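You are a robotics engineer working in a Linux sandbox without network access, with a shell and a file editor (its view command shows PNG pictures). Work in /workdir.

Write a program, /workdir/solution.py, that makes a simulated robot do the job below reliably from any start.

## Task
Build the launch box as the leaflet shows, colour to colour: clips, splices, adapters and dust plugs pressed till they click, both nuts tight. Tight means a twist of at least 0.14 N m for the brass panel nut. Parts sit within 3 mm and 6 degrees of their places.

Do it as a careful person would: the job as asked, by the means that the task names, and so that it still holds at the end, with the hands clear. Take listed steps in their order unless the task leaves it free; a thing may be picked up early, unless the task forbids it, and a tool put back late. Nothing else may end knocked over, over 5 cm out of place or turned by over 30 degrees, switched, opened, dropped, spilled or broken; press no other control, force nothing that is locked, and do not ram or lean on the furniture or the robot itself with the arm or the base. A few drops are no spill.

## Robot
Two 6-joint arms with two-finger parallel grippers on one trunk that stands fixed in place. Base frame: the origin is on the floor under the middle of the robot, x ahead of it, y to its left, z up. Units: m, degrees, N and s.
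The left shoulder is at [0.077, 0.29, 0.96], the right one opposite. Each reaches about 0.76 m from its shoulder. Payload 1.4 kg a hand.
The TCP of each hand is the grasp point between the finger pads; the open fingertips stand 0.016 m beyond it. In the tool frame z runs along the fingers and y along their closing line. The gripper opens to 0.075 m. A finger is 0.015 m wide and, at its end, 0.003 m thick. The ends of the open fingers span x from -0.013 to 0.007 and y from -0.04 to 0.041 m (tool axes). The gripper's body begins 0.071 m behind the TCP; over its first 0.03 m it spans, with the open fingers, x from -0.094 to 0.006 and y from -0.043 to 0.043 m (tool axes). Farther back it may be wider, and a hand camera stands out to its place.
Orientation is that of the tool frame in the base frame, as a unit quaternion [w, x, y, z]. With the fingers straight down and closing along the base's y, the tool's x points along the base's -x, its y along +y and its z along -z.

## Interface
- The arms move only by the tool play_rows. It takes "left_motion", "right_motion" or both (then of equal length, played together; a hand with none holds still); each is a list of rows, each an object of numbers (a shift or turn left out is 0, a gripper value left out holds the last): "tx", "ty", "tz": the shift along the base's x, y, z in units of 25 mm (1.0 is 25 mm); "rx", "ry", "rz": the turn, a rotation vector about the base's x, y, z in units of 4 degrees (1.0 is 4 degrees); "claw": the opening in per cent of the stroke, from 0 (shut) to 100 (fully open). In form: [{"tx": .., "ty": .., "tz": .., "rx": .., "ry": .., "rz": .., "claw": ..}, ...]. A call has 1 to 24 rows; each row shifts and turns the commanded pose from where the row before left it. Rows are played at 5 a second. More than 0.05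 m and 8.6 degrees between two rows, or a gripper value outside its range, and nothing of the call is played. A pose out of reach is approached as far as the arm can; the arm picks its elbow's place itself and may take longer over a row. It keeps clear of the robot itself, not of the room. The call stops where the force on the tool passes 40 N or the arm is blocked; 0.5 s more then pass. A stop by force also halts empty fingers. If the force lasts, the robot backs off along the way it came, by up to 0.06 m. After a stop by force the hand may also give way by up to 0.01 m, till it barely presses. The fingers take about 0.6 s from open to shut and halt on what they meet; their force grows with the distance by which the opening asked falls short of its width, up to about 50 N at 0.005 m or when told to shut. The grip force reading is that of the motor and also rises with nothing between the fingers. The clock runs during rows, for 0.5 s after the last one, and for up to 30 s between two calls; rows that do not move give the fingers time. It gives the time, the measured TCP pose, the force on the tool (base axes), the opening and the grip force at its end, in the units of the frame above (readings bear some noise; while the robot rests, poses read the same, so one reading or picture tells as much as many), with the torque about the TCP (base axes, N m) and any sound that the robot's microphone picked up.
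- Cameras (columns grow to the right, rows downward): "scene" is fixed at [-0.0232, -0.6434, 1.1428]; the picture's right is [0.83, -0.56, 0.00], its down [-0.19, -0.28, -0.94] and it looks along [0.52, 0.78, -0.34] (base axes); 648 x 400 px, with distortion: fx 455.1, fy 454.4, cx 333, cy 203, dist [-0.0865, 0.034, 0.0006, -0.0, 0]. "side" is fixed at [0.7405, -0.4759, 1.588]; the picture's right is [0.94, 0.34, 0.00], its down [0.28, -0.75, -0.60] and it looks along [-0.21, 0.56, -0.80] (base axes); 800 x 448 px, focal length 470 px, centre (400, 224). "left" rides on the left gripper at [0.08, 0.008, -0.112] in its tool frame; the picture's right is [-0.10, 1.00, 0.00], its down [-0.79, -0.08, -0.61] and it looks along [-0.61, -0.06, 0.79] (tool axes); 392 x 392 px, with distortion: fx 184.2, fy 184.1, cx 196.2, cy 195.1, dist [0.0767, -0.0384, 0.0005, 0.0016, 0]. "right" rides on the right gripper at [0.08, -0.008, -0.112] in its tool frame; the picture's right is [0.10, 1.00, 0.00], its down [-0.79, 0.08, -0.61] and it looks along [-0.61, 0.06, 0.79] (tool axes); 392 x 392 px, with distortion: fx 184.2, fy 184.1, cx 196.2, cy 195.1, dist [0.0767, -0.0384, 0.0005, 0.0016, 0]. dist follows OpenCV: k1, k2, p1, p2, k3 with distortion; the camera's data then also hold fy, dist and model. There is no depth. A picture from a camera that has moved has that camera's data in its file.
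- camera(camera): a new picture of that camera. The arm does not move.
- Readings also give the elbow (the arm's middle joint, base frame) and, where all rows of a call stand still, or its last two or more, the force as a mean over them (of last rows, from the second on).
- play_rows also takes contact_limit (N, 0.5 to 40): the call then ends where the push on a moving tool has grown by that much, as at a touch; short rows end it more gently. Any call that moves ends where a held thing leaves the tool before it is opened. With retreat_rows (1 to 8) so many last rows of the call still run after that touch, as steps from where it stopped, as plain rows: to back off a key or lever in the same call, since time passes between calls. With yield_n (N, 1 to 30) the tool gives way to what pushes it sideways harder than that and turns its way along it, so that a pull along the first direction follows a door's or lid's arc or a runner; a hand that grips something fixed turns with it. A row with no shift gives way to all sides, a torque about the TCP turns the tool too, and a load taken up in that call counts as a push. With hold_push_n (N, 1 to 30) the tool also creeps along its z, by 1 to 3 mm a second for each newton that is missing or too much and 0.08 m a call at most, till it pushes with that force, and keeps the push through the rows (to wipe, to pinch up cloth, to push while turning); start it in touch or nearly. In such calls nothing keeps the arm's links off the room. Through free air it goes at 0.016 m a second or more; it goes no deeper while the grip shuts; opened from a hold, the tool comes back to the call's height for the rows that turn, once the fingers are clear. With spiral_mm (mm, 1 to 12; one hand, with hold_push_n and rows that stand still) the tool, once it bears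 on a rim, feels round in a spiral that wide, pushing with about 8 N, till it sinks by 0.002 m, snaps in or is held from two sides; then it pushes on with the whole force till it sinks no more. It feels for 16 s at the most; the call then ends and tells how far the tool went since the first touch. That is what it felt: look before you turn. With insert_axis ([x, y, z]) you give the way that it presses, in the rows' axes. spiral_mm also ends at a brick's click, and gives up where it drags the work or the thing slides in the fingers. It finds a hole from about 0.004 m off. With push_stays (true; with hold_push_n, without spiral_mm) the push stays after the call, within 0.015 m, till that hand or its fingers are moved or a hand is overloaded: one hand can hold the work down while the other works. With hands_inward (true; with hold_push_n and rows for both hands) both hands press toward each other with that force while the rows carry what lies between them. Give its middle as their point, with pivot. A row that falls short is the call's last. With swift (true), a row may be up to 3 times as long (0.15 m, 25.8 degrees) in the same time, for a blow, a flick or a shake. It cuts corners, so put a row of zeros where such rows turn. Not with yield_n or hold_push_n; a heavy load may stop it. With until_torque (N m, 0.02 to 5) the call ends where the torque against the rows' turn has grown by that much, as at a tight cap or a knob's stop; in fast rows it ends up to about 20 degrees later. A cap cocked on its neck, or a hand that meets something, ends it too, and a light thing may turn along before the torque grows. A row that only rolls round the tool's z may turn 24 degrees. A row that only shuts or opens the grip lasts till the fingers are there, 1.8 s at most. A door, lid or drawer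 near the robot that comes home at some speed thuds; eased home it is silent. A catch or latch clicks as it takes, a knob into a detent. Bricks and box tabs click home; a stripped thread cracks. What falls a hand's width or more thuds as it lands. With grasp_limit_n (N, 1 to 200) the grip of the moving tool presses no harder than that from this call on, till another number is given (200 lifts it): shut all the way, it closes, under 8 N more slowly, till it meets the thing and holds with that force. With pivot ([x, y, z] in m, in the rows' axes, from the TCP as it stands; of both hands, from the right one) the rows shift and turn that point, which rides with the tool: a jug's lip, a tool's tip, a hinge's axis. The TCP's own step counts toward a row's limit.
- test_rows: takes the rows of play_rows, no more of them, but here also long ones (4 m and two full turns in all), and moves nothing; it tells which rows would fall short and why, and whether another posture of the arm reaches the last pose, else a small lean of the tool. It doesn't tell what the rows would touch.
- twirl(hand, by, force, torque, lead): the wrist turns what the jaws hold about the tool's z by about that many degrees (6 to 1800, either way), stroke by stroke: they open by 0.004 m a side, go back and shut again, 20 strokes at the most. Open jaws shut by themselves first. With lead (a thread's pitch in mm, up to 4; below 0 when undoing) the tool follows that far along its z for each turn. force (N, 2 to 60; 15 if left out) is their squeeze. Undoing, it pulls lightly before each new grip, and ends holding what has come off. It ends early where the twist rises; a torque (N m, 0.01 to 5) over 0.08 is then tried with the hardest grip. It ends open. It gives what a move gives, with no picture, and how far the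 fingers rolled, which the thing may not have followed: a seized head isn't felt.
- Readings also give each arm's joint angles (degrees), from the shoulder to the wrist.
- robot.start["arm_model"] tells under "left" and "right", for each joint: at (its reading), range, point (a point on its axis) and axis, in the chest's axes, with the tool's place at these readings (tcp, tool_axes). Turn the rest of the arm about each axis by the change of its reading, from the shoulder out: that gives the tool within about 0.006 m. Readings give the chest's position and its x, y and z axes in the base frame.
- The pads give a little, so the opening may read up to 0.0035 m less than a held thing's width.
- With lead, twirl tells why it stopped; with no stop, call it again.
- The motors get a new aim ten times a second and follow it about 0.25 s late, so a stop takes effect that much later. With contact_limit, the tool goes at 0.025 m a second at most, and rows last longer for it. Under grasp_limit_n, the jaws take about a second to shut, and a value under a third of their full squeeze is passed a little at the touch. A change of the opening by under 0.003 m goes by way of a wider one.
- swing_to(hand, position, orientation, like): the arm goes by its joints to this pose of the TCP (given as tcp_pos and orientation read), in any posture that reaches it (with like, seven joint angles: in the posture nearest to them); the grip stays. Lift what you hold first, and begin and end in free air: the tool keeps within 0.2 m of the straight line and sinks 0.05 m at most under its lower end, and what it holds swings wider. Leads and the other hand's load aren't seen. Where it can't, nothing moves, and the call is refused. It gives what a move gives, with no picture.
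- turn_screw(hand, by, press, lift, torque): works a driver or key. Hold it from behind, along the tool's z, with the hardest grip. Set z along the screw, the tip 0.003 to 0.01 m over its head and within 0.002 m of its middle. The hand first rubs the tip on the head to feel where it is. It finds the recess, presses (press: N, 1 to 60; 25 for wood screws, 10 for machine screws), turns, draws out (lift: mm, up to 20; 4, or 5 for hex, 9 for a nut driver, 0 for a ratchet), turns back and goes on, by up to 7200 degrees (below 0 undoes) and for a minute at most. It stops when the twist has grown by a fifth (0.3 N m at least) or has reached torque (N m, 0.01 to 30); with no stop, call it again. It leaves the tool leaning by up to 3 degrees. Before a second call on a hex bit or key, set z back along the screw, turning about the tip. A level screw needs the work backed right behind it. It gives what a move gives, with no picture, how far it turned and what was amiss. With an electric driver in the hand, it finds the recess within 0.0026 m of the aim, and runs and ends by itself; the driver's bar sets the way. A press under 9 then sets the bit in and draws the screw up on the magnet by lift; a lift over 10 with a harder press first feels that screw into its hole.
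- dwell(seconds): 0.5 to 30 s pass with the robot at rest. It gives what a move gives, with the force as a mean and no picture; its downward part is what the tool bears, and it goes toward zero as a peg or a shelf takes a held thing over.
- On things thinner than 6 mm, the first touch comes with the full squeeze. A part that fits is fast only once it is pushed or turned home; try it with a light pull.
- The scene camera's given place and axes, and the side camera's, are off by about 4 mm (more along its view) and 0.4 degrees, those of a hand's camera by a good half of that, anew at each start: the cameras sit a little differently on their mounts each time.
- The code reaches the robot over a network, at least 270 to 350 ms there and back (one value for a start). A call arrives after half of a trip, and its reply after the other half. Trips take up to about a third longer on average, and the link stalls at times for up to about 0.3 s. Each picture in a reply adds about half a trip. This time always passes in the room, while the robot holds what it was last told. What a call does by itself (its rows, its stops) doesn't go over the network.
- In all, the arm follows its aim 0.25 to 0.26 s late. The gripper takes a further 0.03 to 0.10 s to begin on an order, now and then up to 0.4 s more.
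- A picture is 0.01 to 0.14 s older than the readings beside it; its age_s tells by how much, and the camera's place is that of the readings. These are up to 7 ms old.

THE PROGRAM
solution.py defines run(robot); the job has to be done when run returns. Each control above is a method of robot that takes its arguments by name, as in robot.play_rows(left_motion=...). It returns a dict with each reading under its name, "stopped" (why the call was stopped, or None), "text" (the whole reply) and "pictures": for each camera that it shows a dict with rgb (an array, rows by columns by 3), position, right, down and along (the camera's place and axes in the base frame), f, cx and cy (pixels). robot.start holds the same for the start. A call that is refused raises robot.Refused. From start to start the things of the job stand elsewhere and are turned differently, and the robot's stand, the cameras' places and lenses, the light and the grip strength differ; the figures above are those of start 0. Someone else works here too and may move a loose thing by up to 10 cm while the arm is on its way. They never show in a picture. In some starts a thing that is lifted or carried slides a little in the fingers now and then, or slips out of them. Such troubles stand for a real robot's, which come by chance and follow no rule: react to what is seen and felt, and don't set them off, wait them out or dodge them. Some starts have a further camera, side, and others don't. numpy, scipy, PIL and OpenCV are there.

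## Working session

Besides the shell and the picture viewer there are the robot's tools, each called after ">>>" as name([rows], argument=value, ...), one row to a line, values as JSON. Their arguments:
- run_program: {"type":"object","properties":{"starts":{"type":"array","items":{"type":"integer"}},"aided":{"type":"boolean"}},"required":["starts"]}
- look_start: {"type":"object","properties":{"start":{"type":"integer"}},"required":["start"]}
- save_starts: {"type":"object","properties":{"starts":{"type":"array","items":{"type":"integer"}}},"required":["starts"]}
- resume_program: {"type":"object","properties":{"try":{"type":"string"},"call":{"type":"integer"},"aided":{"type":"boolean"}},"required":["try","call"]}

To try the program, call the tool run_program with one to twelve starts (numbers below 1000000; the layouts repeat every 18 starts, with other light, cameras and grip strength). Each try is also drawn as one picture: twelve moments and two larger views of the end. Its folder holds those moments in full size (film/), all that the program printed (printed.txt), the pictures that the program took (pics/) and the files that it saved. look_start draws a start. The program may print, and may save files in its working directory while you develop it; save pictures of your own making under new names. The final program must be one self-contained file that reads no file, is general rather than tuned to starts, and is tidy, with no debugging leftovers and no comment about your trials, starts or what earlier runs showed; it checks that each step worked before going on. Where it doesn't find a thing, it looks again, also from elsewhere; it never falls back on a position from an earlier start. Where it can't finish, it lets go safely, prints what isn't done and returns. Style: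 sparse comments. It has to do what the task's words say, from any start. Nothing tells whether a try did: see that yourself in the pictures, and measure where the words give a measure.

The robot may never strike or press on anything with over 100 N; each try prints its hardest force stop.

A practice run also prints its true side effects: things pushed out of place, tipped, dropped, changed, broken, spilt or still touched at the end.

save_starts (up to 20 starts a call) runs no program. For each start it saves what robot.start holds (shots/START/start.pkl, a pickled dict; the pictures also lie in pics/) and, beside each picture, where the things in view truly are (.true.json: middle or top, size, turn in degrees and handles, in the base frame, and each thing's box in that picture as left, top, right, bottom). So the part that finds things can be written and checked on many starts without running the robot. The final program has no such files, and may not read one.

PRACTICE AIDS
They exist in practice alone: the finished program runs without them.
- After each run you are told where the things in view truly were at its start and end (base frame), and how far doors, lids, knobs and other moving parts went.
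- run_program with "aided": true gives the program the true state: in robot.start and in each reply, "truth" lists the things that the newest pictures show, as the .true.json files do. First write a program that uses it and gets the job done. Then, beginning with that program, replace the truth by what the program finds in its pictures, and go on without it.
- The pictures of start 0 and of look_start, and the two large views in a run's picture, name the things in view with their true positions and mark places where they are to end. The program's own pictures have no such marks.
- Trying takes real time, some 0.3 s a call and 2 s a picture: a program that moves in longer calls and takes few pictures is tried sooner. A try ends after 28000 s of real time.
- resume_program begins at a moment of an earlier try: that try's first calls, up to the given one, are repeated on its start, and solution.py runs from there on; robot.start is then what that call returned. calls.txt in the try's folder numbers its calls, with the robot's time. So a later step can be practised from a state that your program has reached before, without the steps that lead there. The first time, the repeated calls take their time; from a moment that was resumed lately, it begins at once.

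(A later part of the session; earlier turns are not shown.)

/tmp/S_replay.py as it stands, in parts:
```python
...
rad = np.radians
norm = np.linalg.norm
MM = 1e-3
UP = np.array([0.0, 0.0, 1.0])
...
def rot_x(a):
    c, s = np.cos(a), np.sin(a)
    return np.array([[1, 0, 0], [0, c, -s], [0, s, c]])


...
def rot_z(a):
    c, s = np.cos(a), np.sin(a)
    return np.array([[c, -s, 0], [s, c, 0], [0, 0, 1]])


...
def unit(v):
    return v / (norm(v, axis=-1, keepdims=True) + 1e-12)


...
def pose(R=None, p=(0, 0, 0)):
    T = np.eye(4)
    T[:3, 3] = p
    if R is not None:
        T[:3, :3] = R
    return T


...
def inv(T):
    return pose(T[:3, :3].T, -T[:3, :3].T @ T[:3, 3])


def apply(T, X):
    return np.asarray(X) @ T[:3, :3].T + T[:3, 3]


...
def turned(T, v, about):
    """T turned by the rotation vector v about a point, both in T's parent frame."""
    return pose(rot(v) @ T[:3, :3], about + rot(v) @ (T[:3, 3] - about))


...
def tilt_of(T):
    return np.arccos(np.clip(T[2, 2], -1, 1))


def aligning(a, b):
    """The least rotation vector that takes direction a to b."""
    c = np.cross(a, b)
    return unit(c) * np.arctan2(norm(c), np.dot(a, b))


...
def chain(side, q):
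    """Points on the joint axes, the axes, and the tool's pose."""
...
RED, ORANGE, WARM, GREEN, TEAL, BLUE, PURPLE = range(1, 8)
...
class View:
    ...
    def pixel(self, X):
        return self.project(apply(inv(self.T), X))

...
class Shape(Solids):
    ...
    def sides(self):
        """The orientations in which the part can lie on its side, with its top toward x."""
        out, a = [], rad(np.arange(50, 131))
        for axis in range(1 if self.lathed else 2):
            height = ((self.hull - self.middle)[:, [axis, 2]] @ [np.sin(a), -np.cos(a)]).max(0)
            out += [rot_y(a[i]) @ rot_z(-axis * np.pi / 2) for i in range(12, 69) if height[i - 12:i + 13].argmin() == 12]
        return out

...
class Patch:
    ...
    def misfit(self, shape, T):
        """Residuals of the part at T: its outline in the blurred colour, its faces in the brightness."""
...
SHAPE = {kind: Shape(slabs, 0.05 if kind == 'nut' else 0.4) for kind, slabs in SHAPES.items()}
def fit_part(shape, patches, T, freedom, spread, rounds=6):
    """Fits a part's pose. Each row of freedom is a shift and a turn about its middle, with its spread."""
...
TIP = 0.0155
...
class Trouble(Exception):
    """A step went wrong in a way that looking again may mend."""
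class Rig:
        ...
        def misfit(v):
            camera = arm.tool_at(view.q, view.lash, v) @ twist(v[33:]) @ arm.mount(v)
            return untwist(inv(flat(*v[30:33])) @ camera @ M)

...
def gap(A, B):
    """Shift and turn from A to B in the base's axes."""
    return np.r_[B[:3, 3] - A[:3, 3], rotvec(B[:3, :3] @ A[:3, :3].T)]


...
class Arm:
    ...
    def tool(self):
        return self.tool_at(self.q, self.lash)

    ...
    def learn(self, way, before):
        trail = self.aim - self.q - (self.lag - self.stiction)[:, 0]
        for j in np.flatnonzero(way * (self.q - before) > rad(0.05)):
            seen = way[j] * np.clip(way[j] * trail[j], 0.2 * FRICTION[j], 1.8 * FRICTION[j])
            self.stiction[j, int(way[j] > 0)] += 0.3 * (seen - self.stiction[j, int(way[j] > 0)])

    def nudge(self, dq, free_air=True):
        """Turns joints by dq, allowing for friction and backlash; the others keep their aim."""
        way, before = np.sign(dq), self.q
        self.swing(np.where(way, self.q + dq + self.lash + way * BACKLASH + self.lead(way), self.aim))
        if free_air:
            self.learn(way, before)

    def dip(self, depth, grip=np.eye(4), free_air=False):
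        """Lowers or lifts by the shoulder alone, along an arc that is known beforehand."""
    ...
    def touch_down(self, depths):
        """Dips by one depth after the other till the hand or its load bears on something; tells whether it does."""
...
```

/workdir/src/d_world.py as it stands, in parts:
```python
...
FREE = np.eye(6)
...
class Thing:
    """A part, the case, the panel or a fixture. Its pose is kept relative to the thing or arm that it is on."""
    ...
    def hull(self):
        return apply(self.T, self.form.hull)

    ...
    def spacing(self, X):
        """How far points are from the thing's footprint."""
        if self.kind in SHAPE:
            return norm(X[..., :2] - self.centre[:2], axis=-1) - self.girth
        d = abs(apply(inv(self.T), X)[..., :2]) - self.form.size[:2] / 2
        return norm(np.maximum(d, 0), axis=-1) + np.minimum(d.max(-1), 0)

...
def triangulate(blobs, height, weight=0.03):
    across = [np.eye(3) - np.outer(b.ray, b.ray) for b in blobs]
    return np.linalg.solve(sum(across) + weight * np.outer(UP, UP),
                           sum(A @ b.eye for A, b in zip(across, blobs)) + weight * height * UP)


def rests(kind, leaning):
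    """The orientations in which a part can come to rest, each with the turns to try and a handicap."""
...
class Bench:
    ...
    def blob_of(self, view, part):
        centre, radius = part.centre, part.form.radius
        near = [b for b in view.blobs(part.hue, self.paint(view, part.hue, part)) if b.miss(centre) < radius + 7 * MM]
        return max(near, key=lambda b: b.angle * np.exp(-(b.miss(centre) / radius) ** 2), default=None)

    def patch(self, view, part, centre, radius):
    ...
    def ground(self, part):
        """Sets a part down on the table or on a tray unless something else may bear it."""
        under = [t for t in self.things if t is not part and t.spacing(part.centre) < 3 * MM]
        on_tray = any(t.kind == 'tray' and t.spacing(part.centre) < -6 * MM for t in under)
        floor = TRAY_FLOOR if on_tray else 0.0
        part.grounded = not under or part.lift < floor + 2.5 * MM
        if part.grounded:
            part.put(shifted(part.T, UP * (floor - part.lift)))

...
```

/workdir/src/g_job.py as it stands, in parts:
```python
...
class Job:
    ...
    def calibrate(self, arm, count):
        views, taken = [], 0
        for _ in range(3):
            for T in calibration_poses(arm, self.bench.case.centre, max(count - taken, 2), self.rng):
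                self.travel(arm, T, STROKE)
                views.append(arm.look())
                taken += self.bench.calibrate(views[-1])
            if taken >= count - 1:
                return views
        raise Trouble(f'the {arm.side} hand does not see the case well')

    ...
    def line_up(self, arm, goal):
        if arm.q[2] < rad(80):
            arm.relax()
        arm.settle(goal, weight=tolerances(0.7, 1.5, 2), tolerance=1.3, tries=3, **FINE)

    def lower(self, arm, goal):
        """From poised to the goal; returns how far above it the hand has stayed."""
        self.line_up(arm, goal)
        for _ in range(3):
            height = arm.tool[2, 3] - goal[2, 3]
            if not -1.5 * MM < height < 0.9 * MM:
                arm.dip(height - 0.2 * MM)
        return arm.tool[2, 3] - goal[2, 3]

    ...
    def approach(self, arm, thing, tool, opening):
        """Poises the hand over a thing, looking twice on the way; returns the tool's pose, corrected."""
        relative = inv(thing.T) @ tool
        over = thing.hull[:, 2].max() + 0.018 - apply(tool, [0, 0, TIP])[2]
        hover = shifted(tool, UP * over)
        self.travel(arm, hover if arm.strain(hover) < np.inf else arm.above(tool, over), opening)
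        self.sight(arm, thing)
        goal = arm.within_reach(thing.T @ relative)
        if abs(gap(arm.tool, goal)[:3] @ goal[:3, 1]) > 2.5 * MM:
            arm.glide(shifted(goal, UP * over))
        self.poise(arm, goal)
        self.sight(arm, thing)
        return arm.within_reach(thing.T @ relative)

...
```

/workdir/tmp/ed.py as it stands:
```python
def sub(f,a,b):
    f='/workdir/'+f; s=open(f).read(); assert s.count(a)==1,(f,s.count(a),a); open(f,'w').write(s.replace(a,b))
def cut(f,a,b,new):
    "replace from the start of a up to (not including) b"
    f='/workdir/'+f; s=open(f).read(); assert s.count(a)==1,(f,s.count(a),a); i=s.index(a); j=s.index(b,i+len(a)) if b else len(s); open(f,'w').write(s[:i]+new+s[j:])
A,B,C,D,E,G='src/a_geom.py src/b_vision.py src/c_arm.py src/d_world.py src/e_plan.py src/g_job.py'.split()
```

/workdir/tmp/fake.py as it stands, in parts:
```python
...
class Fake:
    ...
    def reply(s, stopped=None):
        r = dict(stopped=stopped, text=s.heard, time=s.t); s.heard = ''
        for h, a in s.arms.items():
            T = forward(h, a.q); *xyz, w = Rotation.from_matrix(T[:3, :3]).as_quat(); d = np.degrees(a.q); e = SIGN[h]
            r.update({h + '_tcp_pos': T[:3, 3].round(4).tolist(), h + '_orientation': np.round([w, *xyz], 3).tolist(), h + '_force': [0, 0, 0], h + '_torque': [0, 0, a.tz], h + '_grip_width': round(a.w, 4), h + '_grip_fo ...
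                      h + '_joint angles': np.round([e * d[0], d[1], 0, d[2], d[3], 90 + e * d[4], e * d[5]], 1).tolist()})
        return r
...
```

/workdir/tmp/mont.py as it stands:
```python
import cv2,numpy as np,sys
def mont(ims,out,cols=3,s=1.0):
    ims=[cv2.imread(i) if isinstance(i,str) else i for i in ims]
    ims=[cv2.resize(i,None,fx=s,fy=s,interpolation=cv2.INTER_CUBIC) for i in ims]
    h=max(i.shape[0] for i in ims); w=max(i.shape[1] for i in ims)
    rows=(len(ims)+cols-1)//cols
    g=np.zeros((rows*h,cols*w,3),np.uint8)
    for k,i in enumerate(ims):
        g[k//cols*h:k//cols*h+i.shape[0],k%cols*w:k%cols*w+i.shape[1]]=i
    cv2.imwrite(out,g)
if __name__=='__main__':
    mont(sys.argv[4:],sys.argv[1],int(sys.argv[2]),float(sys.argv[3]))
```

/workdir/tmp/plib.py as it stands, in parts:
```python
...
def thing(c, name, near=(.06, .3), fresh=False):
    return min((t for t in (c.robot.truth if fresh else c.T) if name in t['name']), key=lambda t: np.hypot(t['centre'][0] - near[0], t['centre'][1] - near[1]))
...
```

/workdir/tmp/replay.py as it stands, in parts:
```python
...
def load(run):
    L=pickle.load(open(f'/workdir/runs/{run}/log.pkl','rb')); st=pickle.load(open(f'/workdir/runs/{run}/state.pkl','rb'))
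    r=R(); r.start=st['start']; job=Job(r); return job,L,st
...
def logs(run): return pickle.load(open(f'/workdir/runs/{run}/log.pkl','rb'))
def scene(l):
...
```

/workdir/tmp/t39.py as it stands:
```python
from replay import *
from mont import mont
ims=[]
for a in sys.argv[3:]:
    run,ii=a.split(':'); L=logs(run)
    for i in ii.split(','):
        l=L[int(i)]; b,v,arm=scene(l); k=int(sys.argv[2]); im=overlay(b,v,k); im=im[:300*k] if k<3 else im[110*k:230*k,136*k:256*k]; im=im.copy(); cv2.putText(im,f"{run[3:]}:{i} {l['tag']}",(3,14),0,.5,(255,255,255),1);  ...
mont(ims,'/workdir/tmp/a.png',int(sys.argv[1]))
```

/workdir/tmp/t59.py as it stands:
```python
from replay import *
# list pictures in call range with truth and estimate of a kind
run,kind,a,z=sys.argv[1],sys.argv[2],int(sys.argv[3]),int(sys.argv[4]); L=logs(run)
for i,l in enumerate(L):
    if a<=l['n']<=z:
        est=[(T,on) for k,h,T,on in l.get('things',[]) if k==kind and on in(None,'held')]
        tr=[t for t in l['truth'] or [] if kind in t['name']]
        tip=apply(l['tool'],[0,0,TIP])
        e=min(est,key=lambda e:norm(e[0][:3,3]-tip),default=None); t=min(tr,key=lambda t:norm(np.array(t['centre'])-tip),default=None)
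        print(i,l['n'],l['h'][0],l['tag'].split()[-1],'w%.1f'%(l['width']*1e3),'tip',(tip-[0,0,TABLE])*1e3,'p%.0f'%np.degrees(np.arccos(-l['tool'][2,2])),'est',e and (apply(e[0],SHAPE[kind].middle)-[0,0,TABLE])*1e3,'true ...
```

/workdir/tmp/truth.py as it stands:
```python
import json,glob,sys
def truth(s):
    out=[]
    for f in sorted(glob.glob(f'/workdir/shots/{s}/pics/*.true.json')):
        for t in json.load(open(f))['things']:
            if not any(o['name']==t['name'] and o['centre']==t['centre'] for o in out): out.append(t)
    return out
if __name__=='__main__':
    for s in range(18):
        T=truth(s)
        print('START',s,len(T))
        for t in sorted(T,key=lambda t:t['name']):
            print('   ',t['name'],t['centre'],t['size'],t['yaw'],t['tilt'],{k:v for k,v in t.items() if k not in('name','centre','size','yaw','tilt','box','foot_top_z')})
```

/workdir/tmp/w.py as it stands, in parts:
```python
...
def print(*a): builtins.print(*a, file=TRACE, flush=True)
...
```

```bash
cd /workdir/tmp; export OMP_NUM_THREADS=1; python3 t59.py 031_start11 splice 600 800 | cut -c1-200; python3 t59.py 031_start6 splice 560 770 | cut -c1-200;  grep -E "splice|Trying" ../runs/031_start6/trace.txt | head -40 | cut -c1-150; grep -A1 "  case " ../runs/031_start6/trace.txt | cut -c1-1500
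```

```text
111 602 l look_at w75.0 tip [374.65 633.19  77.36] p29 est [392.1  600.67   3.25] true [402. 593.   4.] None [38.  6.  7.]
112 604 l sight w22.1 tip [397.21 598.43  32.05] p1 est [392.99 599.07   3.25] true [402. 593.   4.] None [38.  6.  7.]
113 610 l sight w22.1 tip [396.07 603.53   9.74] p1 est [392.32 599.8    3.26] true [402. 593.   4.] None [38.  6.  7.]
114 617 l ti w0.0 tip [390.93 597.53   2.65] p1 est [392.43 599.65   3.26] true [402. 593.   4.] None [38.  6.  7.]
115 622 l look_at w75.0 tip [489.39 323.25 143.27] p1 est [440.8  110.79   1.26] true [443. 158.   3.] None [38.  6.  7.]
116 624 l look_at w75.0 tip [350.89 659.98  61.25] p1 est [392.43 599.65   3.26] true [402. 593.   4.] None [38.  6.  7.]
117 635 l look_at w75.0 tip [375.78 631.93  78.49] p29 est [392.43 599.65   3.26] true [402. 593.   4.] None [38.  6.  7.]
118 639 l sight w21.8 tip [394.96 599.04  31.99] p1 est [391.63 600.57   3.25] true [402. 593.   4.] None [38.  6.  7.]
119 645 l sight w21.8 tip [395.62 601.82  12.89] p2 est [391.92 599.56   3.22] true [402. 593.   4.] None [38.  6.  7.]
120 650 l take w5.3 tip [391.24 597.04   0.24] p0 est [392.49 599.58   3.24] true [402. 592.   4.] None [38.  6.  7.]
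121 654 l fit w5.3 tip [467.24 247.18  66.72] p0 est [467.5  244.66  69.71] true [472. 237.  70.] None [38.  6.  7.]
122 666 l seat_frame w5.3 tip [468.08 248.8   24.94] p1 est [467.82 245.75  27.92] true [473. 236.  30.] None [38.  6.  7.]
123 681 l seat_frame w5.3 tip [467.09 248.83  17.32] p1 est [466.87 245.99  20.39] true [472. 239.  23.] None [38.  6.  7.]
124 689 l seat_frame w5.3 tip [470.9  245.74  24.62] p1 est [471.1  243.21  27.61] true [475. 235.  29.] None [38.  6.  7.]
125 704 l seat_frame w5.3 tip [466.97 246.95  13.94] p0 est [466.68 243.97  17.1 ] true [472. 236.  20.] None [38.  6.  7.]
126 710 l look_at w75.0 tip [401.44  49.85  57.26] p1 est [440.8  110.79   1.26] true [443. 158.   3.] None [38.  6.  7.]
127 712 l look_at w75.0 tip [418.98  80.18  77.33] p29 est [440.8  110.79   1.26] true [443. 158.   3.] None [38.  6.  7.]
128 720 l look_at w75.0 tip [406.16  81.51 144.47] p1 est None true [443. 158.   3.] None [38.  6.  7.]
129 722 l look_at w75.0 tip [409.35  96.38  66.81] p1 est [438.58 165.81  10.  ] true [443. 158.   3.] None [38.  6.  7.]
130 724 l look_at w75.0 tip [472.91 170.75  86.7 ] p29 est [438.58 165.81  10.  ] true [443. 158.   3.] None [38.  6.  7.]
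131 734 l sight w49.9 tip [443.8  167.67  32.45] p1 est [439.05 165.16   3.89] true [443. 158.   3.] None [38.  6.  7.]
132 744 l sight w49.9 tip [444.62 164.61   7.88] p1 est [439.05 165.16   3.89] true [443. 158.   3.] None [38.  6.  7.]
133 753 l ti w0.0 tip [439.57 166.32   1.71] p1 est [439.05 165.16   3.89] true [441. 154.   3.] None [38.  6.  7.]
134 762 l look_at w74.6 tip [422.67 205.34 146.22] p0 est [439.05 165.16   3.89] true [472. 236.  20.] None [38.  6.  7.]
135 766 l look_at w74.6 tip [412.11 101.8   63.52] p1 est [439.05 165.16   3.89] true [441. 154.   3.] None [38.  6.  7.]
136 768 l look_at w74.6 tip [472.6  169.34  79.08] p29 est [439.05 165.16   3.89] true [441. 154.   3.] None [38.  6.  7.]
137 777 r sight w57.0 tip [443.55 167.04  49.43] p44 est [436.48 160.96   3.05] true [441. 154.   3.] None [38.  6.  7.]
138 783 r sight w57.3 tip [442.81 170.29  47.79] p46 est [434.62 160.01   2.68] true [441. 154.   3.] None [38.  6.  7.]
139 793 r ti w57.1 tip [442.02 172.34  47.04] p47 est [433.36 160.23   2.7 ] true [441. 154.   3.] None [38.  6.  7.]
140 800 l look_at w74.6 tip [492.41 323.22 147.73] p0 est [433.36 160.23   2.7 ] true [473. 238.  20.] None [38.  6.  7.]
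115 565 l seat_frame w5.3 tip [468.01 387.38  27.  ] p1 est [468.39 387.12  29.05] true [472. 386.  31.] None [38.  6.  7.]
116 571 l seat_frame w5.3 tip [464.85 384.74  18.89] p1 est [465.24 384.53  20.95] true [469. 384.  23.] None [38.  6.  7.]
117 584 l look_at w74.7 tip [389.64 -69.81  70.25] p1 est [441.1  -19.95  14.21] true [446. -20.  16.] None [38.  6.  7.]
118 594 l look_at w74.7 tip [412.27 -43.23  91.8 ] p29 est [441.1  -19.95  14.21] true [446. -20.  16.] None [38.  6.  7.]
119 596 l sight w22.3 tip [445.49 -19.09  49.74] p11 est [442.29 -18.84  18.  ] true [446. -20.  16.] None [38.  6.  7.]
120 601 l sight w22.3 tip [440.78 -20.91  23.75] p11 est [439.5  -18.65  17.83] true [446. -20.  16.] None [38.  6.  7.]
121 610 l ti w0.0 tip [438.78 -19.39  20.03] p10 est [439.23 -18.75  17.81] true [446. -20.  16.] None [38.  6.  7.]
122 615 l look_at w74.7 tip [415.71 493.27 146.83] p1 est [439.23 -18.75  17.81] true [469. 386.  20.] None [38.  6.  7.]
123 617 l look_at w74.7 tip [494.12  35.68  74.51] p1 est [439.23 -18.75  17.81] true [446. -20.  16.] None [38.  6.  7.]
124 619 l look_at w74.7 tip [469.82   5.36  91.77] p29 est [439.23 -18.75  17.81] true [446. -20.  16.] None [38.  6.  7.]
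125 621 l sight w21.7 tip [452.98 -17.34  41.46] p37 est [442.57 -17.66  14.2 ] true [446. -20.  16.] None [38.  6.  7.]
126 626 l sight w21.7 tip [451.58 -20.04  24.79] p36 est [443.   -19.13  14.31] true [446. -20.  16.] None [38.  6.  7.]
127 635 l take w15.2 tip [447.29 -17.3   13.48] p36 est [443.31 -19.12  14.47] true [446. -20.  17.] None [38.  6.  7.]
128 647 l set_down w15.2 tip [445.86 223.07  41.08] p35 est [444.26 218.38  41.82] true [447. 215.  44.] None [38.  6.  7.]
129 661 l look_at w75.0 tip [515.77 253.74  58.74] p1 est [448.51 221.29   3.25] true [451. 217.  16.] None [38.  6.  7.]
130 665 l look_at w75.0 tip [435.32 205.76  49.21] p10 est [448.51 221.29   3.25] true [451. 217.  16.] None [38.  6.  7.]
131 667 l sight w22.0 tip [447.73 215.68  30.72] p1 est [445.89 217.49   3.25] true [451. 217.  16.] None [38.  6.  7.]
132 669 l sight w22.0 tip [455.88 222.96  11.52] p2 est [451.34 222.83   3.6 ] true [451. 217.  16.] None [38.  6.  7.]
133 676 l ti w22.0 tip [455.16 220.94   9.96] p1 est [450.64 221.51   3.53] true [451. 217.  16.] None [38.  6.  7.]
134 681 l look_at w74.7 tip [466.98 481.82 151.92] p1 est [450.64 221.51   3.53] true [469. 386.  20.] None [38.  6.  7.]
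135 683 l look_at w74.7 tip [518.1  259.76  63.18] p1 est [450.64 221.51   3.53] true [451. 217.  16.] None [38.  6.  7.]
136 685 l look_at w74.7 tip [487.02 238.57  82.3 ] p29 est [450.64 221.51   3.53] true [451. 217.  16.] None [38.  6.  7.]
137 689 l sight w21.7 tip [447.18 218.02  29.08] p1 est [445.93 218.39   3.25] true [451. 217.  16.] None [38.  6.  7.]
138 691 l sight w21.7 tip [452.25 220.96  11.08] p1 est [450.76 221.46   3.52] true [451. 217.  16.] None [38.  6.  7.]
139 698 l ti w22.0 tip [452.49 220.06   9.47] p1 est [450.9  220.94   3.51] true [451. 217.  16.] None [38.  6.  7.]
140 703 l look_at w75.0 tip [468.44 476.61 153.24] p0 est [450.9  220.94   3.51] true [469. 386.  20.] None [38.  6.  7.]
141 705 l look_at w75.0 tip [519.96 254.75  64.72] p1 est [450.9  220.94   3.51] true [451. 217.  16.] None [38.  6.  7.]
142 707 l look_at w75.0 tip [485.52 236.05  80.37] p29 est [450.9  220.94   3.51] true [451. 217.  16.] None [38.  6.  7.]
143 709 l sight w28.5 tip [445.42 214.08  28.74] p1 est [445.65 217.26   3.25] true [451. 217.  16.] None [38.  6.  7.]
144 713 l sight w22.6 tip [451.44 218.37  10.57] p1 est [451.22 220.61   3.56] true [451. 217.  16.] None [38.  6.  7.]
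145 720 l ti w22.6 tip [452.26 219.43   9.36] p1 est [451.24 220.71   3.57] true [451. 217.  16.] None [38.  6.  7.]
146 725 l look_at w75.0 tip [465.99 478.5  150.46] p1 est [451.24 220.71   3.57] true [469. 386.  20.] None [38.  6.  7.]
147 727 l look_at w75.0 tip [518.52 252.75  65.07] p1 est [451.24 220.71   3.57] true [452. 217.  16.] None [38.  6.  7.]
148 729 l look_at w75.0 tip [486.67 235.82  81.18] p29 est [451.24 220.71   3.57] true [452. 217.  16.] None [38.  6.  7.]
149 733 l sight w22.0 tip [446.46 214.45  28.77] p1 est [446.49 216.99   3.25] true [452. 217.  16.] None [38.  6.  7.]
150 735 l sight w22.0 tip [453.59 220.32  11.17] p1 est [451.56 220.52   3.55] true [452. 217.  16.] None [38.  6.  7.]
151 742 l ti w22.3 tip [453.48 219.48   9.75] p1 est [451.51 220.66   3.55] true [452. 216.  16.] None [38.  6.  7.]
152 747 l look_at w75.0 tip [465.93 479.04 153.26] p0 est [451.51 220.66   3.55] true [469. 386.  20.] None [38.  6.  7.]
153 749 l look_at w75.0 tip [518.99 253.31  66.04] p1 est [451.51 220.66   3.55] true [452. 216.  16.] None [38.  6.  7.]
154 751 l look_at w75.0 tip [486.87 236.26  80.5 ] p29 est [451.51 220.66   3.55] true [452. 216.  16.] None [38.  6.  7.]
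155 755 l sight w21.7 tip [448.42 214.07  28.48] p1 est [446.38 216.55   3.25] true [452. 216.  16.] None [38.  6.  7.]
156 758 l sight w21.7 tip [453.87 220.46   7.52] p1 est [451.93 220.66   3.58] true [452. 216.  16.] None [38.  6.  7.]
157 768 l take w15.8 tip [454.84 217.9    4.26] p2 est [452.59 219.27   3.56] true [455. 211.  16.] None [38.  6.  7.]
   clip/1(412,207,-1.1 y0 t0) clip/1(680,111,1.6 y0 t0) spool/2(443,340,8.6 y0 t0) adapter/4(372,267,-0.8 y0 t0) splice/7(690,184,-0.5 y0 t0) spool/3(
  689 #499 do splice 1
  689 #499  inspect splice/7(690,184,-1.0 y0 t0)
            -> True splice/7(690,185,0.0 y113 t0)
  696 #503  shift splice/7(690,185,0.0 y113 t0)
  696 #503   take left splice/7(690,185,0.0 y113 t0) G(c5.9 p48 o54)
  732 #530  inspect splice/7(442,185,0.0 y121 t0)
            -> True splice/7(443,187,0.0 y121 t0)
  737 #534  take left splice/7(443,187,0.0 y121 t0) G(c3.4 p0 o22)
  756 #548  fit splice 1
  790 #576 do splice 2
  790 #576  inspect splice/7(441,-20,11.0 y0 t0)
            -> True splice/7(442,-19,14.8 y1 t0)
  811 #594  shift splice/7(442,-19,14.8 y1 t0)
  811 #594   take left splice/7(442,-19,14.8 y1 t0) G(c0.7 p10 o22)
Trying again: the fingers have missed the splice.
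  838 #613 do splice 2
  842 #615  inspect splice/7(439,-19,14.6 y0 t0)
            -> True splice/7(443,-18,10.9 y1 t0)
  850 #619  shift splice/7(443,-18,10.9 y1 t0)
  850 #619   take left splice/7(443,-18,10.9 y1 t0) G(c1.3 p36 o22)
  897 #657  inspect splice/7(449,221,0.0 y44 t0)
            -> True splice/7(446,217,0.0 y45 t0)
  909 #665  take left splice/7(446,217,0.0 y45 t0) G(c3.0 p0 o22)
Trying again: the fingers do not get down beside the splice.
  928 #679 do splice 2
  931 #681  inspect splice/7(451,222,0.3 y45 t0)
            -> True splice/7(446,218,0.0 y45 t0)
  937 #685  take left splice/7(446,218,0.0 y45 t0) G(c8.0 p0 o22)
Trying again: the fingers do not get down beside the splice.
  956 #701 do splice 2
  959 #703  inspect splice/7(451,221,0.3 y45 t0)
            -> True splice/7(446,217,0.0 y45 t0)
  966 #707  take left splice/7(446,217,0.0 y45 t0) G(c13.0 p0 o22)
Trying again: the fingers do not get down beside the splice.
  985 #723 do splice 2
  987 #725  inspect splice/7(451,221,0.3 y45 t0)
            -> True splice/7(446,217,0.0 y45 t0)
  994 #729  take left splice/7(446,217,0.0 y45 t0) G(c18.0 p0 o22)
Trying again: the fingers do not get down beside the splice.
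  case case/None(540,181,0.0 y-86 t0) panel panel/None(606,435,0.0 y67 t0) 
   clip/1(412,207,-1.1 y0 t0) clip/1(680,111,1.6 y0 t0) spool/2(443,340,8.6 y0 t0) adapter/4(372,267,-0.8 y0 t0) splice/7(690,184,-0.5 y0 t0) spool/3(429,500,8.7 y0 t0) plug/3(368,212,-2.7 y0 t0) adapter/3(458,26,-6.7 y0 t0) plug/4(612,-115,-0.2 y0 t0) adapter/5(640,-5,0.9 y0 t0) plug/6(379,-119,-1.6 y0 t0) splice/7(441,-20,11.0 y0 t0) plug/5(640,80,1.6 y0 t0) adapter/6(690,-118,0.1 y0 t0) nut/3(482,-241,1.7 y0 t0) nut/3(401,-211,0.6 y0 t0) tray/None(415,90,0.0 y0 t0) leaflet/None(850,219,0.0 y-14 t0) tray/None(470,-67,0.0 y0 t0)
```

```bash
cd /workdir/tmp; export OMP_NUM_THREADS=1; python3 - <<'P'
from replay import *
L=logs('031_start11')
for i in (137,138,139):
    l=L[i]; print(np.degrees(l['q']), l['tool'][:3,3], l['tool'][:3,2], 'cam', l['T'][:3,3]); print(chain('right',l['q'])[0])
P
sed -n 768,797p ../runs/031_start11/calls.txt | tr '\n' ';'; python3 t39.py 3 1 031_start11:137,138,139
```

```text
[ 46.16  57.53  67.12  16.2  -18.1  -22.13] [0.44 0.16 0.8 ] [ 0.17  0.67 -0.72] cam [0.41 0.02 0.83]
[[ 0.06 -0.3   0.96]
 [ 0.07 -0.29  0.96]
 [ 0.23 -0.12  1.1 ]
 [ 0.39  0.05  1.01]
 [ 0.42  0.08  0.95]
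 [ 0.42  0.08  0.95]]
[ 45.53  57.76  68.34  13.52 -20.8  -22.43] [0.44 0.16 0.8 ] [ 0.14  0.71 -0.69] cam [0.42 0.02 0.82]
[[ 0.06 -0.3   0.96]
 [ 0.07 -0.29  0.96]
 [ 0.23 -0.13  1.1 ]
 [ 0.39  0.04  1.  ]
 [ 0.43  0.07  0.95]
 [ 0.43  0.07  0.95]]
[ 44.44  59.05  66.4   14.44 -24.51 -21.37] [0.44 0.16 0.8 ] [ 0.1   0.73 -0.68] cam [0.42 0.02 0.82]
[[ 0.06 -0.3   0.96]
 [ 0.07 -0.29  0.96]
 [ 0.24 -0.13  1.1 ]
 [ 0.4   0.04  1.  ]
 [ 0.44  0.07  0.95]
 [ 0.44  0.07  0.95]]
768 1011.2 s camera;769 1016.7 s play_rows;770 1022.4 s play_rows;771 1025.0 s play_rows;772 1026.4 s dwell;773 1027.8 s dwell;774 1029.1 s dwell;775 1029.5 s camera;776 1031.0 s dwell;777 1031.4 s camera;778 1033.3 s play_rows;779 1035.2 s play_rows;780 1036.3 s swing_to;781 1037.6 s swing_to;782 1038.7 s swing_to;783 1039.1 s camera;784 1040.4 s swing_to;785 1041.5 s swing_to;786 1042.6 s swing_to;787 1043.7 s swing_to;788 1044.8 s swing_to;789 1045.9 s swing_to;790 1047.2 s swing_to;791 1047.5 s camera;792 1049.1 s dwell;793 1049.5 s camera;794 1050.8 s swing_to;795 1052.5 s play_rows;796 1054.2 s play_rows;797 1059.9 s play_rows;
```

View /workdir/tmp/a.png

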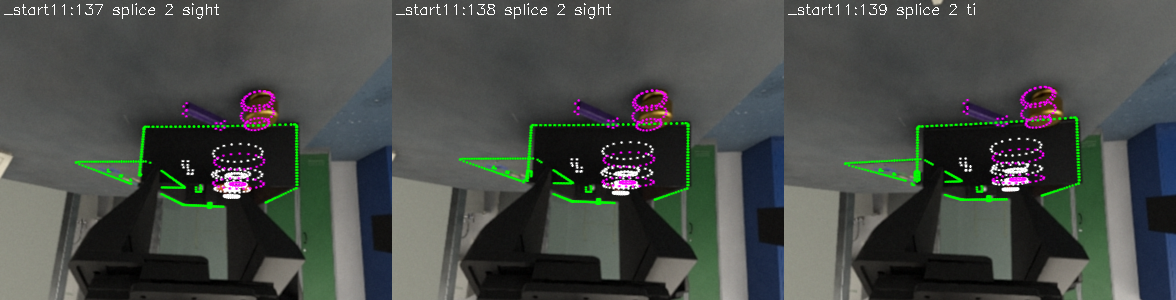

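```bash
cd /workdir/tmp; export OMP_NUM_THREADS=1; cat > e3.py <<'P'
from ed import *
sub(G,"""        relative = inv(thing.T) @ tool
        over = thing.hull[:, 2].max() + 0.018 - apply(tool, [0, 0, TIP])[2]
""","""        relative, tips = inv(thing.T) @ tool, apply(tool, [[0, y * opening / 2, TIP] for y in (-1, 0, 1)])
        near = [t for t in self.bench.things if t is thing or t.spacing(tips).min() < 0.018]
        over = max(t.hull[:, 2].max() for t in near) + 0.018 - tips[1, 2]
""")
sub(G,"        if abs(gap(arm.tool, goal)[:3] @ goal[:3, 1]) > 2.5 * MM:","        if abs(gap(arm.tool, goal)[:3] @ goal[:3, 1]) > 2.5 * MM or len(near) > 1:")
sub(G,"""        for _ in range(3):
            height = arm.tool[2, 3] - goal[2, 3]
            if not -1.5 * MM < height < 0.9 * MM:
""","""        for most in (0.03, 8 * MM, 4 * MM):
            height = arm.tool[2, 3] - goal[2, 3]
            if height < -1.5 * MM or 0.9 * MM < height < most:
""")
sub(G,"""        self.line_up(arm, goal)
        return arm.touch_down([arm.tool[2, 3] - goal[2, 3] + 2 * MM, 3.5 * MM])
""","""        self.line_up(arm, goal)
        return arm.touch_down([np.clip(arm.tool[2, 3] - goal[2, 3], 0, 0.02) + 2 * MM, 3.5 * MM])
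""")
sub(C,"""        if free_air:
            self.learn(way, before)

    def dip(""","""        if self.reply['stopped']:
            raise Trouble(f"the {self.side} arm stopped: {self.reply['stopped']}")
        if free_air:
            self.learn(way, before)

    def dip(""")
sub(D,"""        part.grounded = not under or part.lift < floor + 2.5 * MM
""","""        part.grounded = part.lift < floor + (2.5 * MM if under else 8 * MM if part.failed else np.inf)
""")
P
python3 e3.py; cat > t63.py <<'P'
from replay import *
D=[]
for run in sorted(glob.glob('/workdir/runs/02[3-9]_*')+glob.glob('/workdir/runs/03*')):
    run=run.split('/')[-1]
    try: L=logs(run)
    except Exception: continue
    for i in range(len(L)-1):
        a,b=L[i],L[i+1]
        if not(a['tag'].endswith('look_at') and b['tag'].endswith('look_at') and a['h']==b['h'] and 'things' in a and b['n']-a['n']<25): continue
        for t in b['truth'] or []:
            if 'splice' not in t['name']: continue
            c=np.array(t['centre'])
            if c[2]>.746: continue
            ok=True; S_=[]
            for l in (a,b):
                X=apply(inv(l['T']),c)
                if not(norm(X)<.3 and X[2]>0 and abs(X[0]/X[2])<.16 and -.85<X[1]/X[2]<-.28): ok=False
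            if ok and norm(aligning(unit(c-a['T'][:3,3]),unit(c-b['T'][:3,3])))>.2:
                D.append((run,i,t,[{k:l[k] for k in('pic','T','tool','width','things','tag')} for l in (a,b)]))
pickle.dump(D,open('/tmp/splices.pkl','wb')); print(len(D)); print(D[0][2]); print([(d[0],d[1],round((d[2]['centre'][2]-.74)*1e3)) for d in D])
P
python3 t63.py
```

```text
117
{'name': 'mechanical splice', 'centre': [0.402, 0.301, 0.743], 'size': [0.038, 0.006, 0.007], 'yaw': 118.0, 'tilt': 0, 'foot_top_z': [0.74, 0.747]}
[('025_start15', 73, 3), ('025_start15', 76, 3), ('025_start15', 79, 3), ('025_start15', 82, 3), ('025_start15', 85, 3), ('025_start15', 88, 3), ('025_start15', 91, 3), ('025_start15', 94, 3), ('026_start15', 41, 3), ('027_start0', 55, 3), ('027_start0', 65, 3), ('027_start0', 71, 3), ('027_start1', 53, 3), ('027_start1', 61, 3), ('027_start1', 67, 4), ('027_start10', 50, 3), ('027_start10', 54, 3), ('027_start10', 57, 3), ('027_start10', 60, 3), ('027_start10', 64, 3), ('027_start10', 67, 3), ('027_start10', 71, 3), ('027_start10', 74, 3), ('027_start11', 58, 3), ('027_start11', 68, 3), ('027_start14', 63, 3), ('027_start14', 67, 4), ('027_start14', 75, 4), ('027_start14', 76, 4), ('027_start17', 57, 3), ('027_start17', 63, 4), ('027_start17', 77, 3), ('027_start17', 83, 4), ('027_start6', 63, 3), ('027_start6', 69, 4), ('027_start6', 87, 4), ('027_start7', 50, 3), ('027_start7', 56, 4), ('027_start7', 64, 3), ('027_start7', 70, 4), ('027_start7', 102, 6), ('027_start7', 105, 6), ('027_start7', 111, 4), ('027_start9', 40, 3), ('028_start14', 38, 3), ('028_start14', 42, 3), ('028_start14', 43, 3), ('028_start14', 47, 3), ('028_start14', 48, 3), ('028_start14', 52, 3), ('028_start14', 53, 3), ('030_start11', 49, 3), ('030_start11', 67, 3), ('030_start14', 50,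 3), ('030_start14', 54, 4), ('030_start14', 64, 4), ('030_start27', 46, 3), ('030_start9', 46, 3), ('031_start0', 104, 3), ('031_start0', 112, 3), ('031_start0', 118, 4), ('031_start1', 24, 3), ('031_start1', 93, 3), ('031_start1', 101, 3), ('031_start1', 107, 4), ('031_start10', 87, 3), ('031_start10', 93, 4), ('031_start10', 101, 3), ('031_start10', 107, 3), ('031_start10', 113, 3), ('031_start10', 119, 3), ('031_start10', 125, 3), ('031_start10', 133, 3), ('031_start10', 139, 3), ('031_start11', 49, 3), ('031_start11', 110, 4), ('031_start11', 116, 4), ('031_start11', 129, 3), ('031_start11', 135, 3), ('031_start11', 141, 3), ('031_start11', 146, 3), ('031_start11', 152, 3), ('031_start11', 158, 3), ('031_start11', 164, 3), ('031_start11', 170, 3), ('031_start11', 176, 3), ('031_start12', 93, 3), ('031_start12', 99, 4), ('031_start12', 107, 3), ('031_start12', 113, 4), ('031_start13', 84, 3), ('031_start13', 90, 4), ('031_start13', 98, 3), ('031_start13', 104, 4), ('031_start14', 100, 4), ('031_start14', 108, 3), ('031_start14', 114, 3), ('031_start14', 120, 4), ('031_start16', 94, 3), ('031_start16', 102, 3), ('031_start16', 108, 4), ('031_start4', 85, 3), ('031_start4', 93, 3), ('031_start4', 99, 4), ('031_start4', 107, 3), ('031_start6', 103, 3), ('031_start6', 109, 4), ('031_start7', 109, 3), ('031_start7', 115, 4), ('031_start7', 125, 3), ('031_start7', 131, 4), ('031_start9', 46, 3), ('031_start9', 85, 4), ('031_start9', 99, 4), ('031_start9', 107, 4), ('031_start9', 115, 3), ('031_start9', 121, 4)]
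```

```bash
cd /workdir/tmp; export OMP_NUM_THREADS=1; cat > t64.py <<'P'
from replay import *
from mont import mont
D=pickle.load(open('/tmp/splices.pkl','rb')); ims=[]; out=[]
for run,i,t,ls in D:
    sc=[scene(l) for l in ls]; b=sc[0][0]; views=[s[1] for s in sc]
    c=np.array(t['centre']); b.parts=[p for p in b.parts if not(p.hue==PURPLE and norm(p.centre-c)<.03)]
    part=Thing('splice',PURPLE,pose(p=c)); b.parts.append(part); blobs=[b.blob_of(v,part) for v in views]
    if None in blobs: continue
    X=triangulate(blobs,c[2],.003); shape=SHAPE['splice']; patches=[b.patch(v,part,X,shape.radius+3*MM) for v in views]; res=[]
    for R,turns,h in rests('splice',False):
        trials=[pose(rot_z(a)@R,X-rot_z(a)@R@shape.middle) for a in turns]
        T=min(trials,key=lambda T:sum(np.sum(p.misfit(shape,T)**2) for p in patches))
        T,cost=fit_part(shape,patches,T,FREE[[0,1,2,5]],np.repeat([.01,.5],3)[[0,1,2,5]],4); res.append((cost,np.degrees(tilt_of(T))))
    print(run,i,'tilt',t['tilt'],'yaw',t['yaw'],' '.join('%.3f/t%.0f'%r for r in res),'ratio %.2f'%(min(r[0] for r in res[1:])/res[0][0]))
    if t['tilt']>20 or min(r[0] for r in res[1:])/res[0][0]<1.15:
        for v in views:
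            h=24;k=4;u=np.clip(v.pixel(X),h,392-h).astype(int)
            im=cv2.resize(np.uint8(v.rgb[u[1]-h:u[1]+h,u[0]-h:u[0]+h]),None,fx=k,fy=k,interpolation=cv2.INTER_CUBIC)[...,::-1].copy()
            cv2.putText(im,f"{run[1:3]}.{run[9:]}:{i} t{t['tilt']}",(3,14),0,.5,(255,255,255),1); ims.append(im)
mont(ims[:48],'/workdir/tmp/a.png',8)
P
python3 t64.py > /tmp/o.txt; grep -v "tilt 0 " /tmp/o.txt; grep "tilt 0 " /tmp/o.txt | awk '{print $NF}' | sort -n | tr '\n' ' '
```

```text
031_start10 101 tilt 90 yaw 128.0 0.045/t0 0.031/t90 ratio 0.68
031_start10 107 tilt 90 yaw 147.0 0.044/t0 0.056/t90 ratio 1.27
031_start10 113 tilt 90 yaw 143.0 0.050/t0 0.058/t90 ratio 1.17
031_start10 119 tilt 90 yaw -1.0 0.024/t0 0.008/t90 ratio 0.34
031_start10 125 tilt 90 yaw 0.0 0.047/t0 0.009/t90 ratio 0.18
031_start10 133 tilt 90 yaw -78.0 0.064/t0 0.032/t90 ratio 0.50
031_start10 139 tilt 180 yaw 7.0 0.011/t0 0.013/t90 ratio 1.27
031_start11 129 tilt 90 yaw 146.0 0.052/t0 0.048/t90 ratio 0.91
031_start11 135 tilt 90 yaw 135.0 0.038/t0 0.023/t90 ratio 0.59
031_start11 141 tilt 90 yaw 135.0 0.042/t0 0.046/t90 ratio 1.11
031_start11 146 tilt 90 yaw 135.0 0.047/t0 0.044/t90 ratio 0.92
031_start11 152 tilt 90 yaw 51.0 0.021/t0 0.031/t90 ratio 1.53
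031_start11 158 tilt 90 yaw 51.0 0.033/t0 0.038/t90 ratio 1.16
031_start11 164 tilt 90 yaw 51.0 0.024/t0 0.009/t90 ratio 0.40
031_start11 170 tilt 90 yaw 51.0 0.023/t0 0.033/t90 ratio 1.43
031_start11 176 tilt 90 yaw 51.0 0.030/t0 0.038/t90 ratio 1.25
0.95 0.96 0.98 0.98 0.98 0.99 0.99 1.03 1.03 1.03 1.04 1.05 1.06 1.06 1.08 1.08 1.08 1.12 1.12 1.20 1.20 1.22 1.29 1.34 1.36 1.37 1.38 1.41 1.43 1.45 1.46 1.47 1.49 1.49 1.50 1.54 1.55 1.55 1.55 1.57 1.59 1.60 1.62 1.63 1.63 1.64 1.64 1.65 1.66 1.66 1.67 1.69 1.70 1.71 1.72 1.73 1.74 1.75 1.79 1.79 1.81 1.83 1.86 1.88 1.91 1.91 1.92 1.93 1.95 1.95 2.01 2.01 2.06 2.14 2.15 2.16 2.17 2.18 2.22 2.23 2.27 2.31 2.31 2.34 2.36 2.41 2.43 2.44 2.46 2.55 2.56 2.56 2.61 2.69 2.69 2.74 2.76 2.86 2.98 3.18 3.34 
```

View /workdir/tmp/a.png

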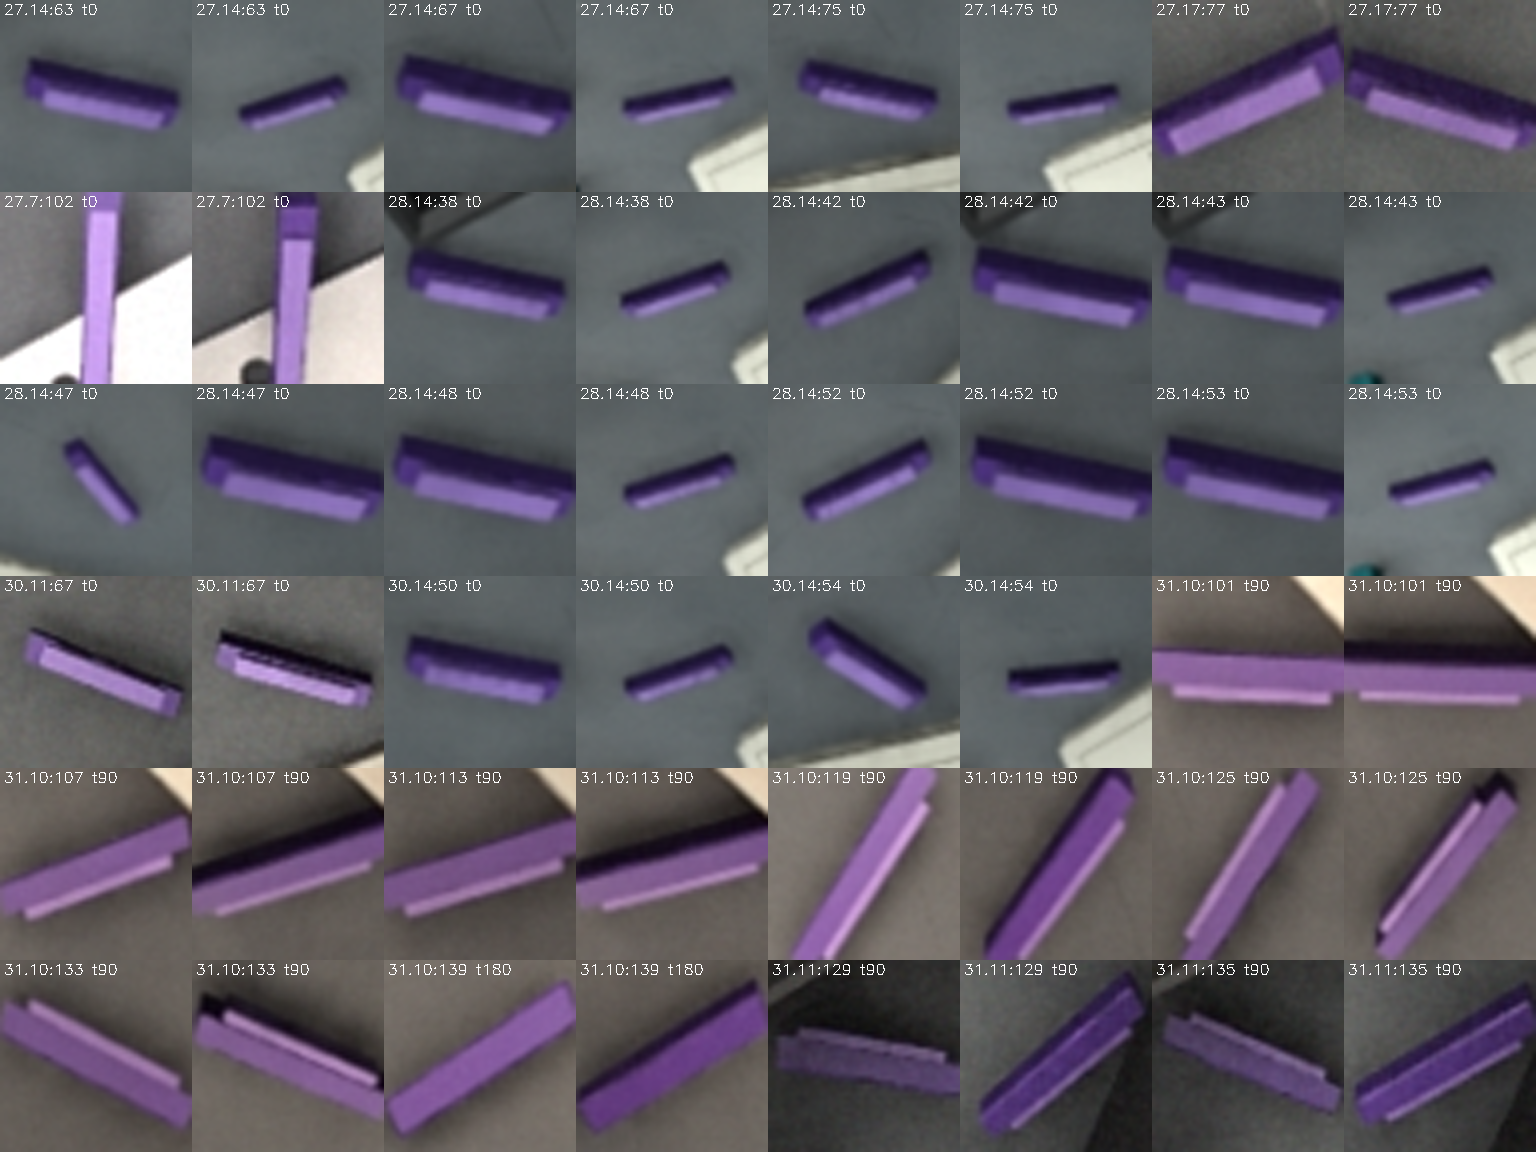

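```bash
cd /workdir/tmp; export OMP_NUM_THREADS=1; cat > t64.py <<'P'
from replay import *
D=pickle.load(open('/tmp/splices.pkl','rb')); out=[]
for run,i,t,ls in D:
    sc=[scene(l) for l in ls]; b=sc[0][0]; views=[s[1] for s in sc]
    c=np.array(t['centre']); b.parts=[p for p in b.parts if not(p.hue==PURPLE and norm(p.centre-c)<.03)]
    part=Thing('splice',PURPLE,pose(p=c)); b.parts.append(part); blobs=[b.blob_of(v,part) for v in views]
    if None in blobs: continue
    X=triangulate(blobs,c[2],.003); shape=SHAPE['splice']; patches=[b.patch(v,part,X,shape.radius+3*MM) for v in views]; res=[]
    fit=lambda T:fit_part(shape,patches,T,FREE[[0,1,2,5]],np.repeat([.01,.5],3)[[0,1,2,5]],4)
    full=rad(np.arange(0,360,22.5))
    for R in [np.eye(3)]+shape.sides()+[rot_x(np.pi)]:
        trials=[pose(rot_z(a)@R,X-rot_z(a)@R@shape.middle) for a in full[:8]]
        T=min(trials,key=lambda T:sum(np.sum(p.misfit(shape,T)**2) for p in patches))
        T,cost=fit(T)
        if abs(R[2,2])<.5: 
            T2,c2=fit(turned(T,UP*np.pi,apply(T,shape.middle))); res.append(min(cost,c2)); other=max(cost,c2)
        else: res.append(cost)
    print(run,i,'tilt',t['tilt'],'up %.3f'%res[0],'side %.2f'%(res[1]/res[0]),'wrongside %.2f'%(other/res[0]),'over %.2f'%(res[2]/res[0]))
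P
python3 t64.py > /tmp/o.txt; grep -v "tilt 0 " /tmp/o.txt; grep "tilt 0 " /tmp/o.txt | awk '{print $8}' | sort -n | head -40| tr '\n' ' '; echo; grep "tilt 0 " /tmp/o.txt | awk '{print $NF}' | sort -n | head -30 | tr '\n' ' '
```

```text
031_start10 101 tilt 90 up 0.045 side 0.68 wrongside 1.35 over 1.01
031_start10 107 tilt 90 up 0.044 side 0.75 wrongside 1.27 over 1.01
031_start10 113 tilt 90 up 0.050 side 0.73 wrongside 1.17 over 0.97
031_start10 119 tilt 90 up 0.024 side 0.34 wrongside 1.38 over 0.93
031_start10 125 tilt 90 up 0.047 side 0.18 wrongside 0.70 over 0.44
031_start10 133 tilt 90 up 0.064 side 0.22 wrongside 0.52 over 0.37
031_start10 139 tilt 180 up 0.011 side 1.27 wrongside 1.61 over 0.51
031_start11 129 tilt 90 up 0.052 side 0.60 wrongside 0.91 over 0.76
031_start11 135 tilt 90 up 0.038 side 0.59 wrongside 0.84 over 0.73
031_start11 141 tilt 90 up 0.042 side 0.84 wrongside 1.10 over 1.02
031_start11 146 tilt 90 up 0.047 side 0.92 wrongside 1.10 over 1.04
031_start11 152 tilt 90 up 0.021 side 0.51 wrongside 1.53 over 1.00
031_start11 158 tilt 90 up 0.033 side 0.51 wrongside 1.16 over 0.91
031_start11 164 tilt 90 up 0.024 side 0.40 wrongside 1.38 over 0.95
031_start11 170 tilt 90 up 0.023 side 0.47 wrongside 1.43 over 0.95
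031_start11 176 tilt 90 up 0.030 side 0.48 wrongside 1.25 over 0.90
0.95 0.98 0.98 0.98 0.99 0.99 0.99 1.02 1.02 1.03 1.03 1.05 1.06 1.06 1.07 1.08 1.08 1.10 1.12 1.12 1.12 1.19 1.20 1.21 1.23 1.28 1.33 1.36 1.37 1.37 1.38 1.38 1.40 1.41 1.41 1.42 1.42 1.43 1.47 1.48 
0.66 1.00 1.03 1.04 1.05 1.06 1.09 1.09 1.09 1.10 1.10 1.10 1.10 1.11 1.11 1.11 1.11 1.12 1.12 1.12 1.12 1.12 1.12 1.12 1.13 1.15 1.15 1.15 1.15 1.16 
```

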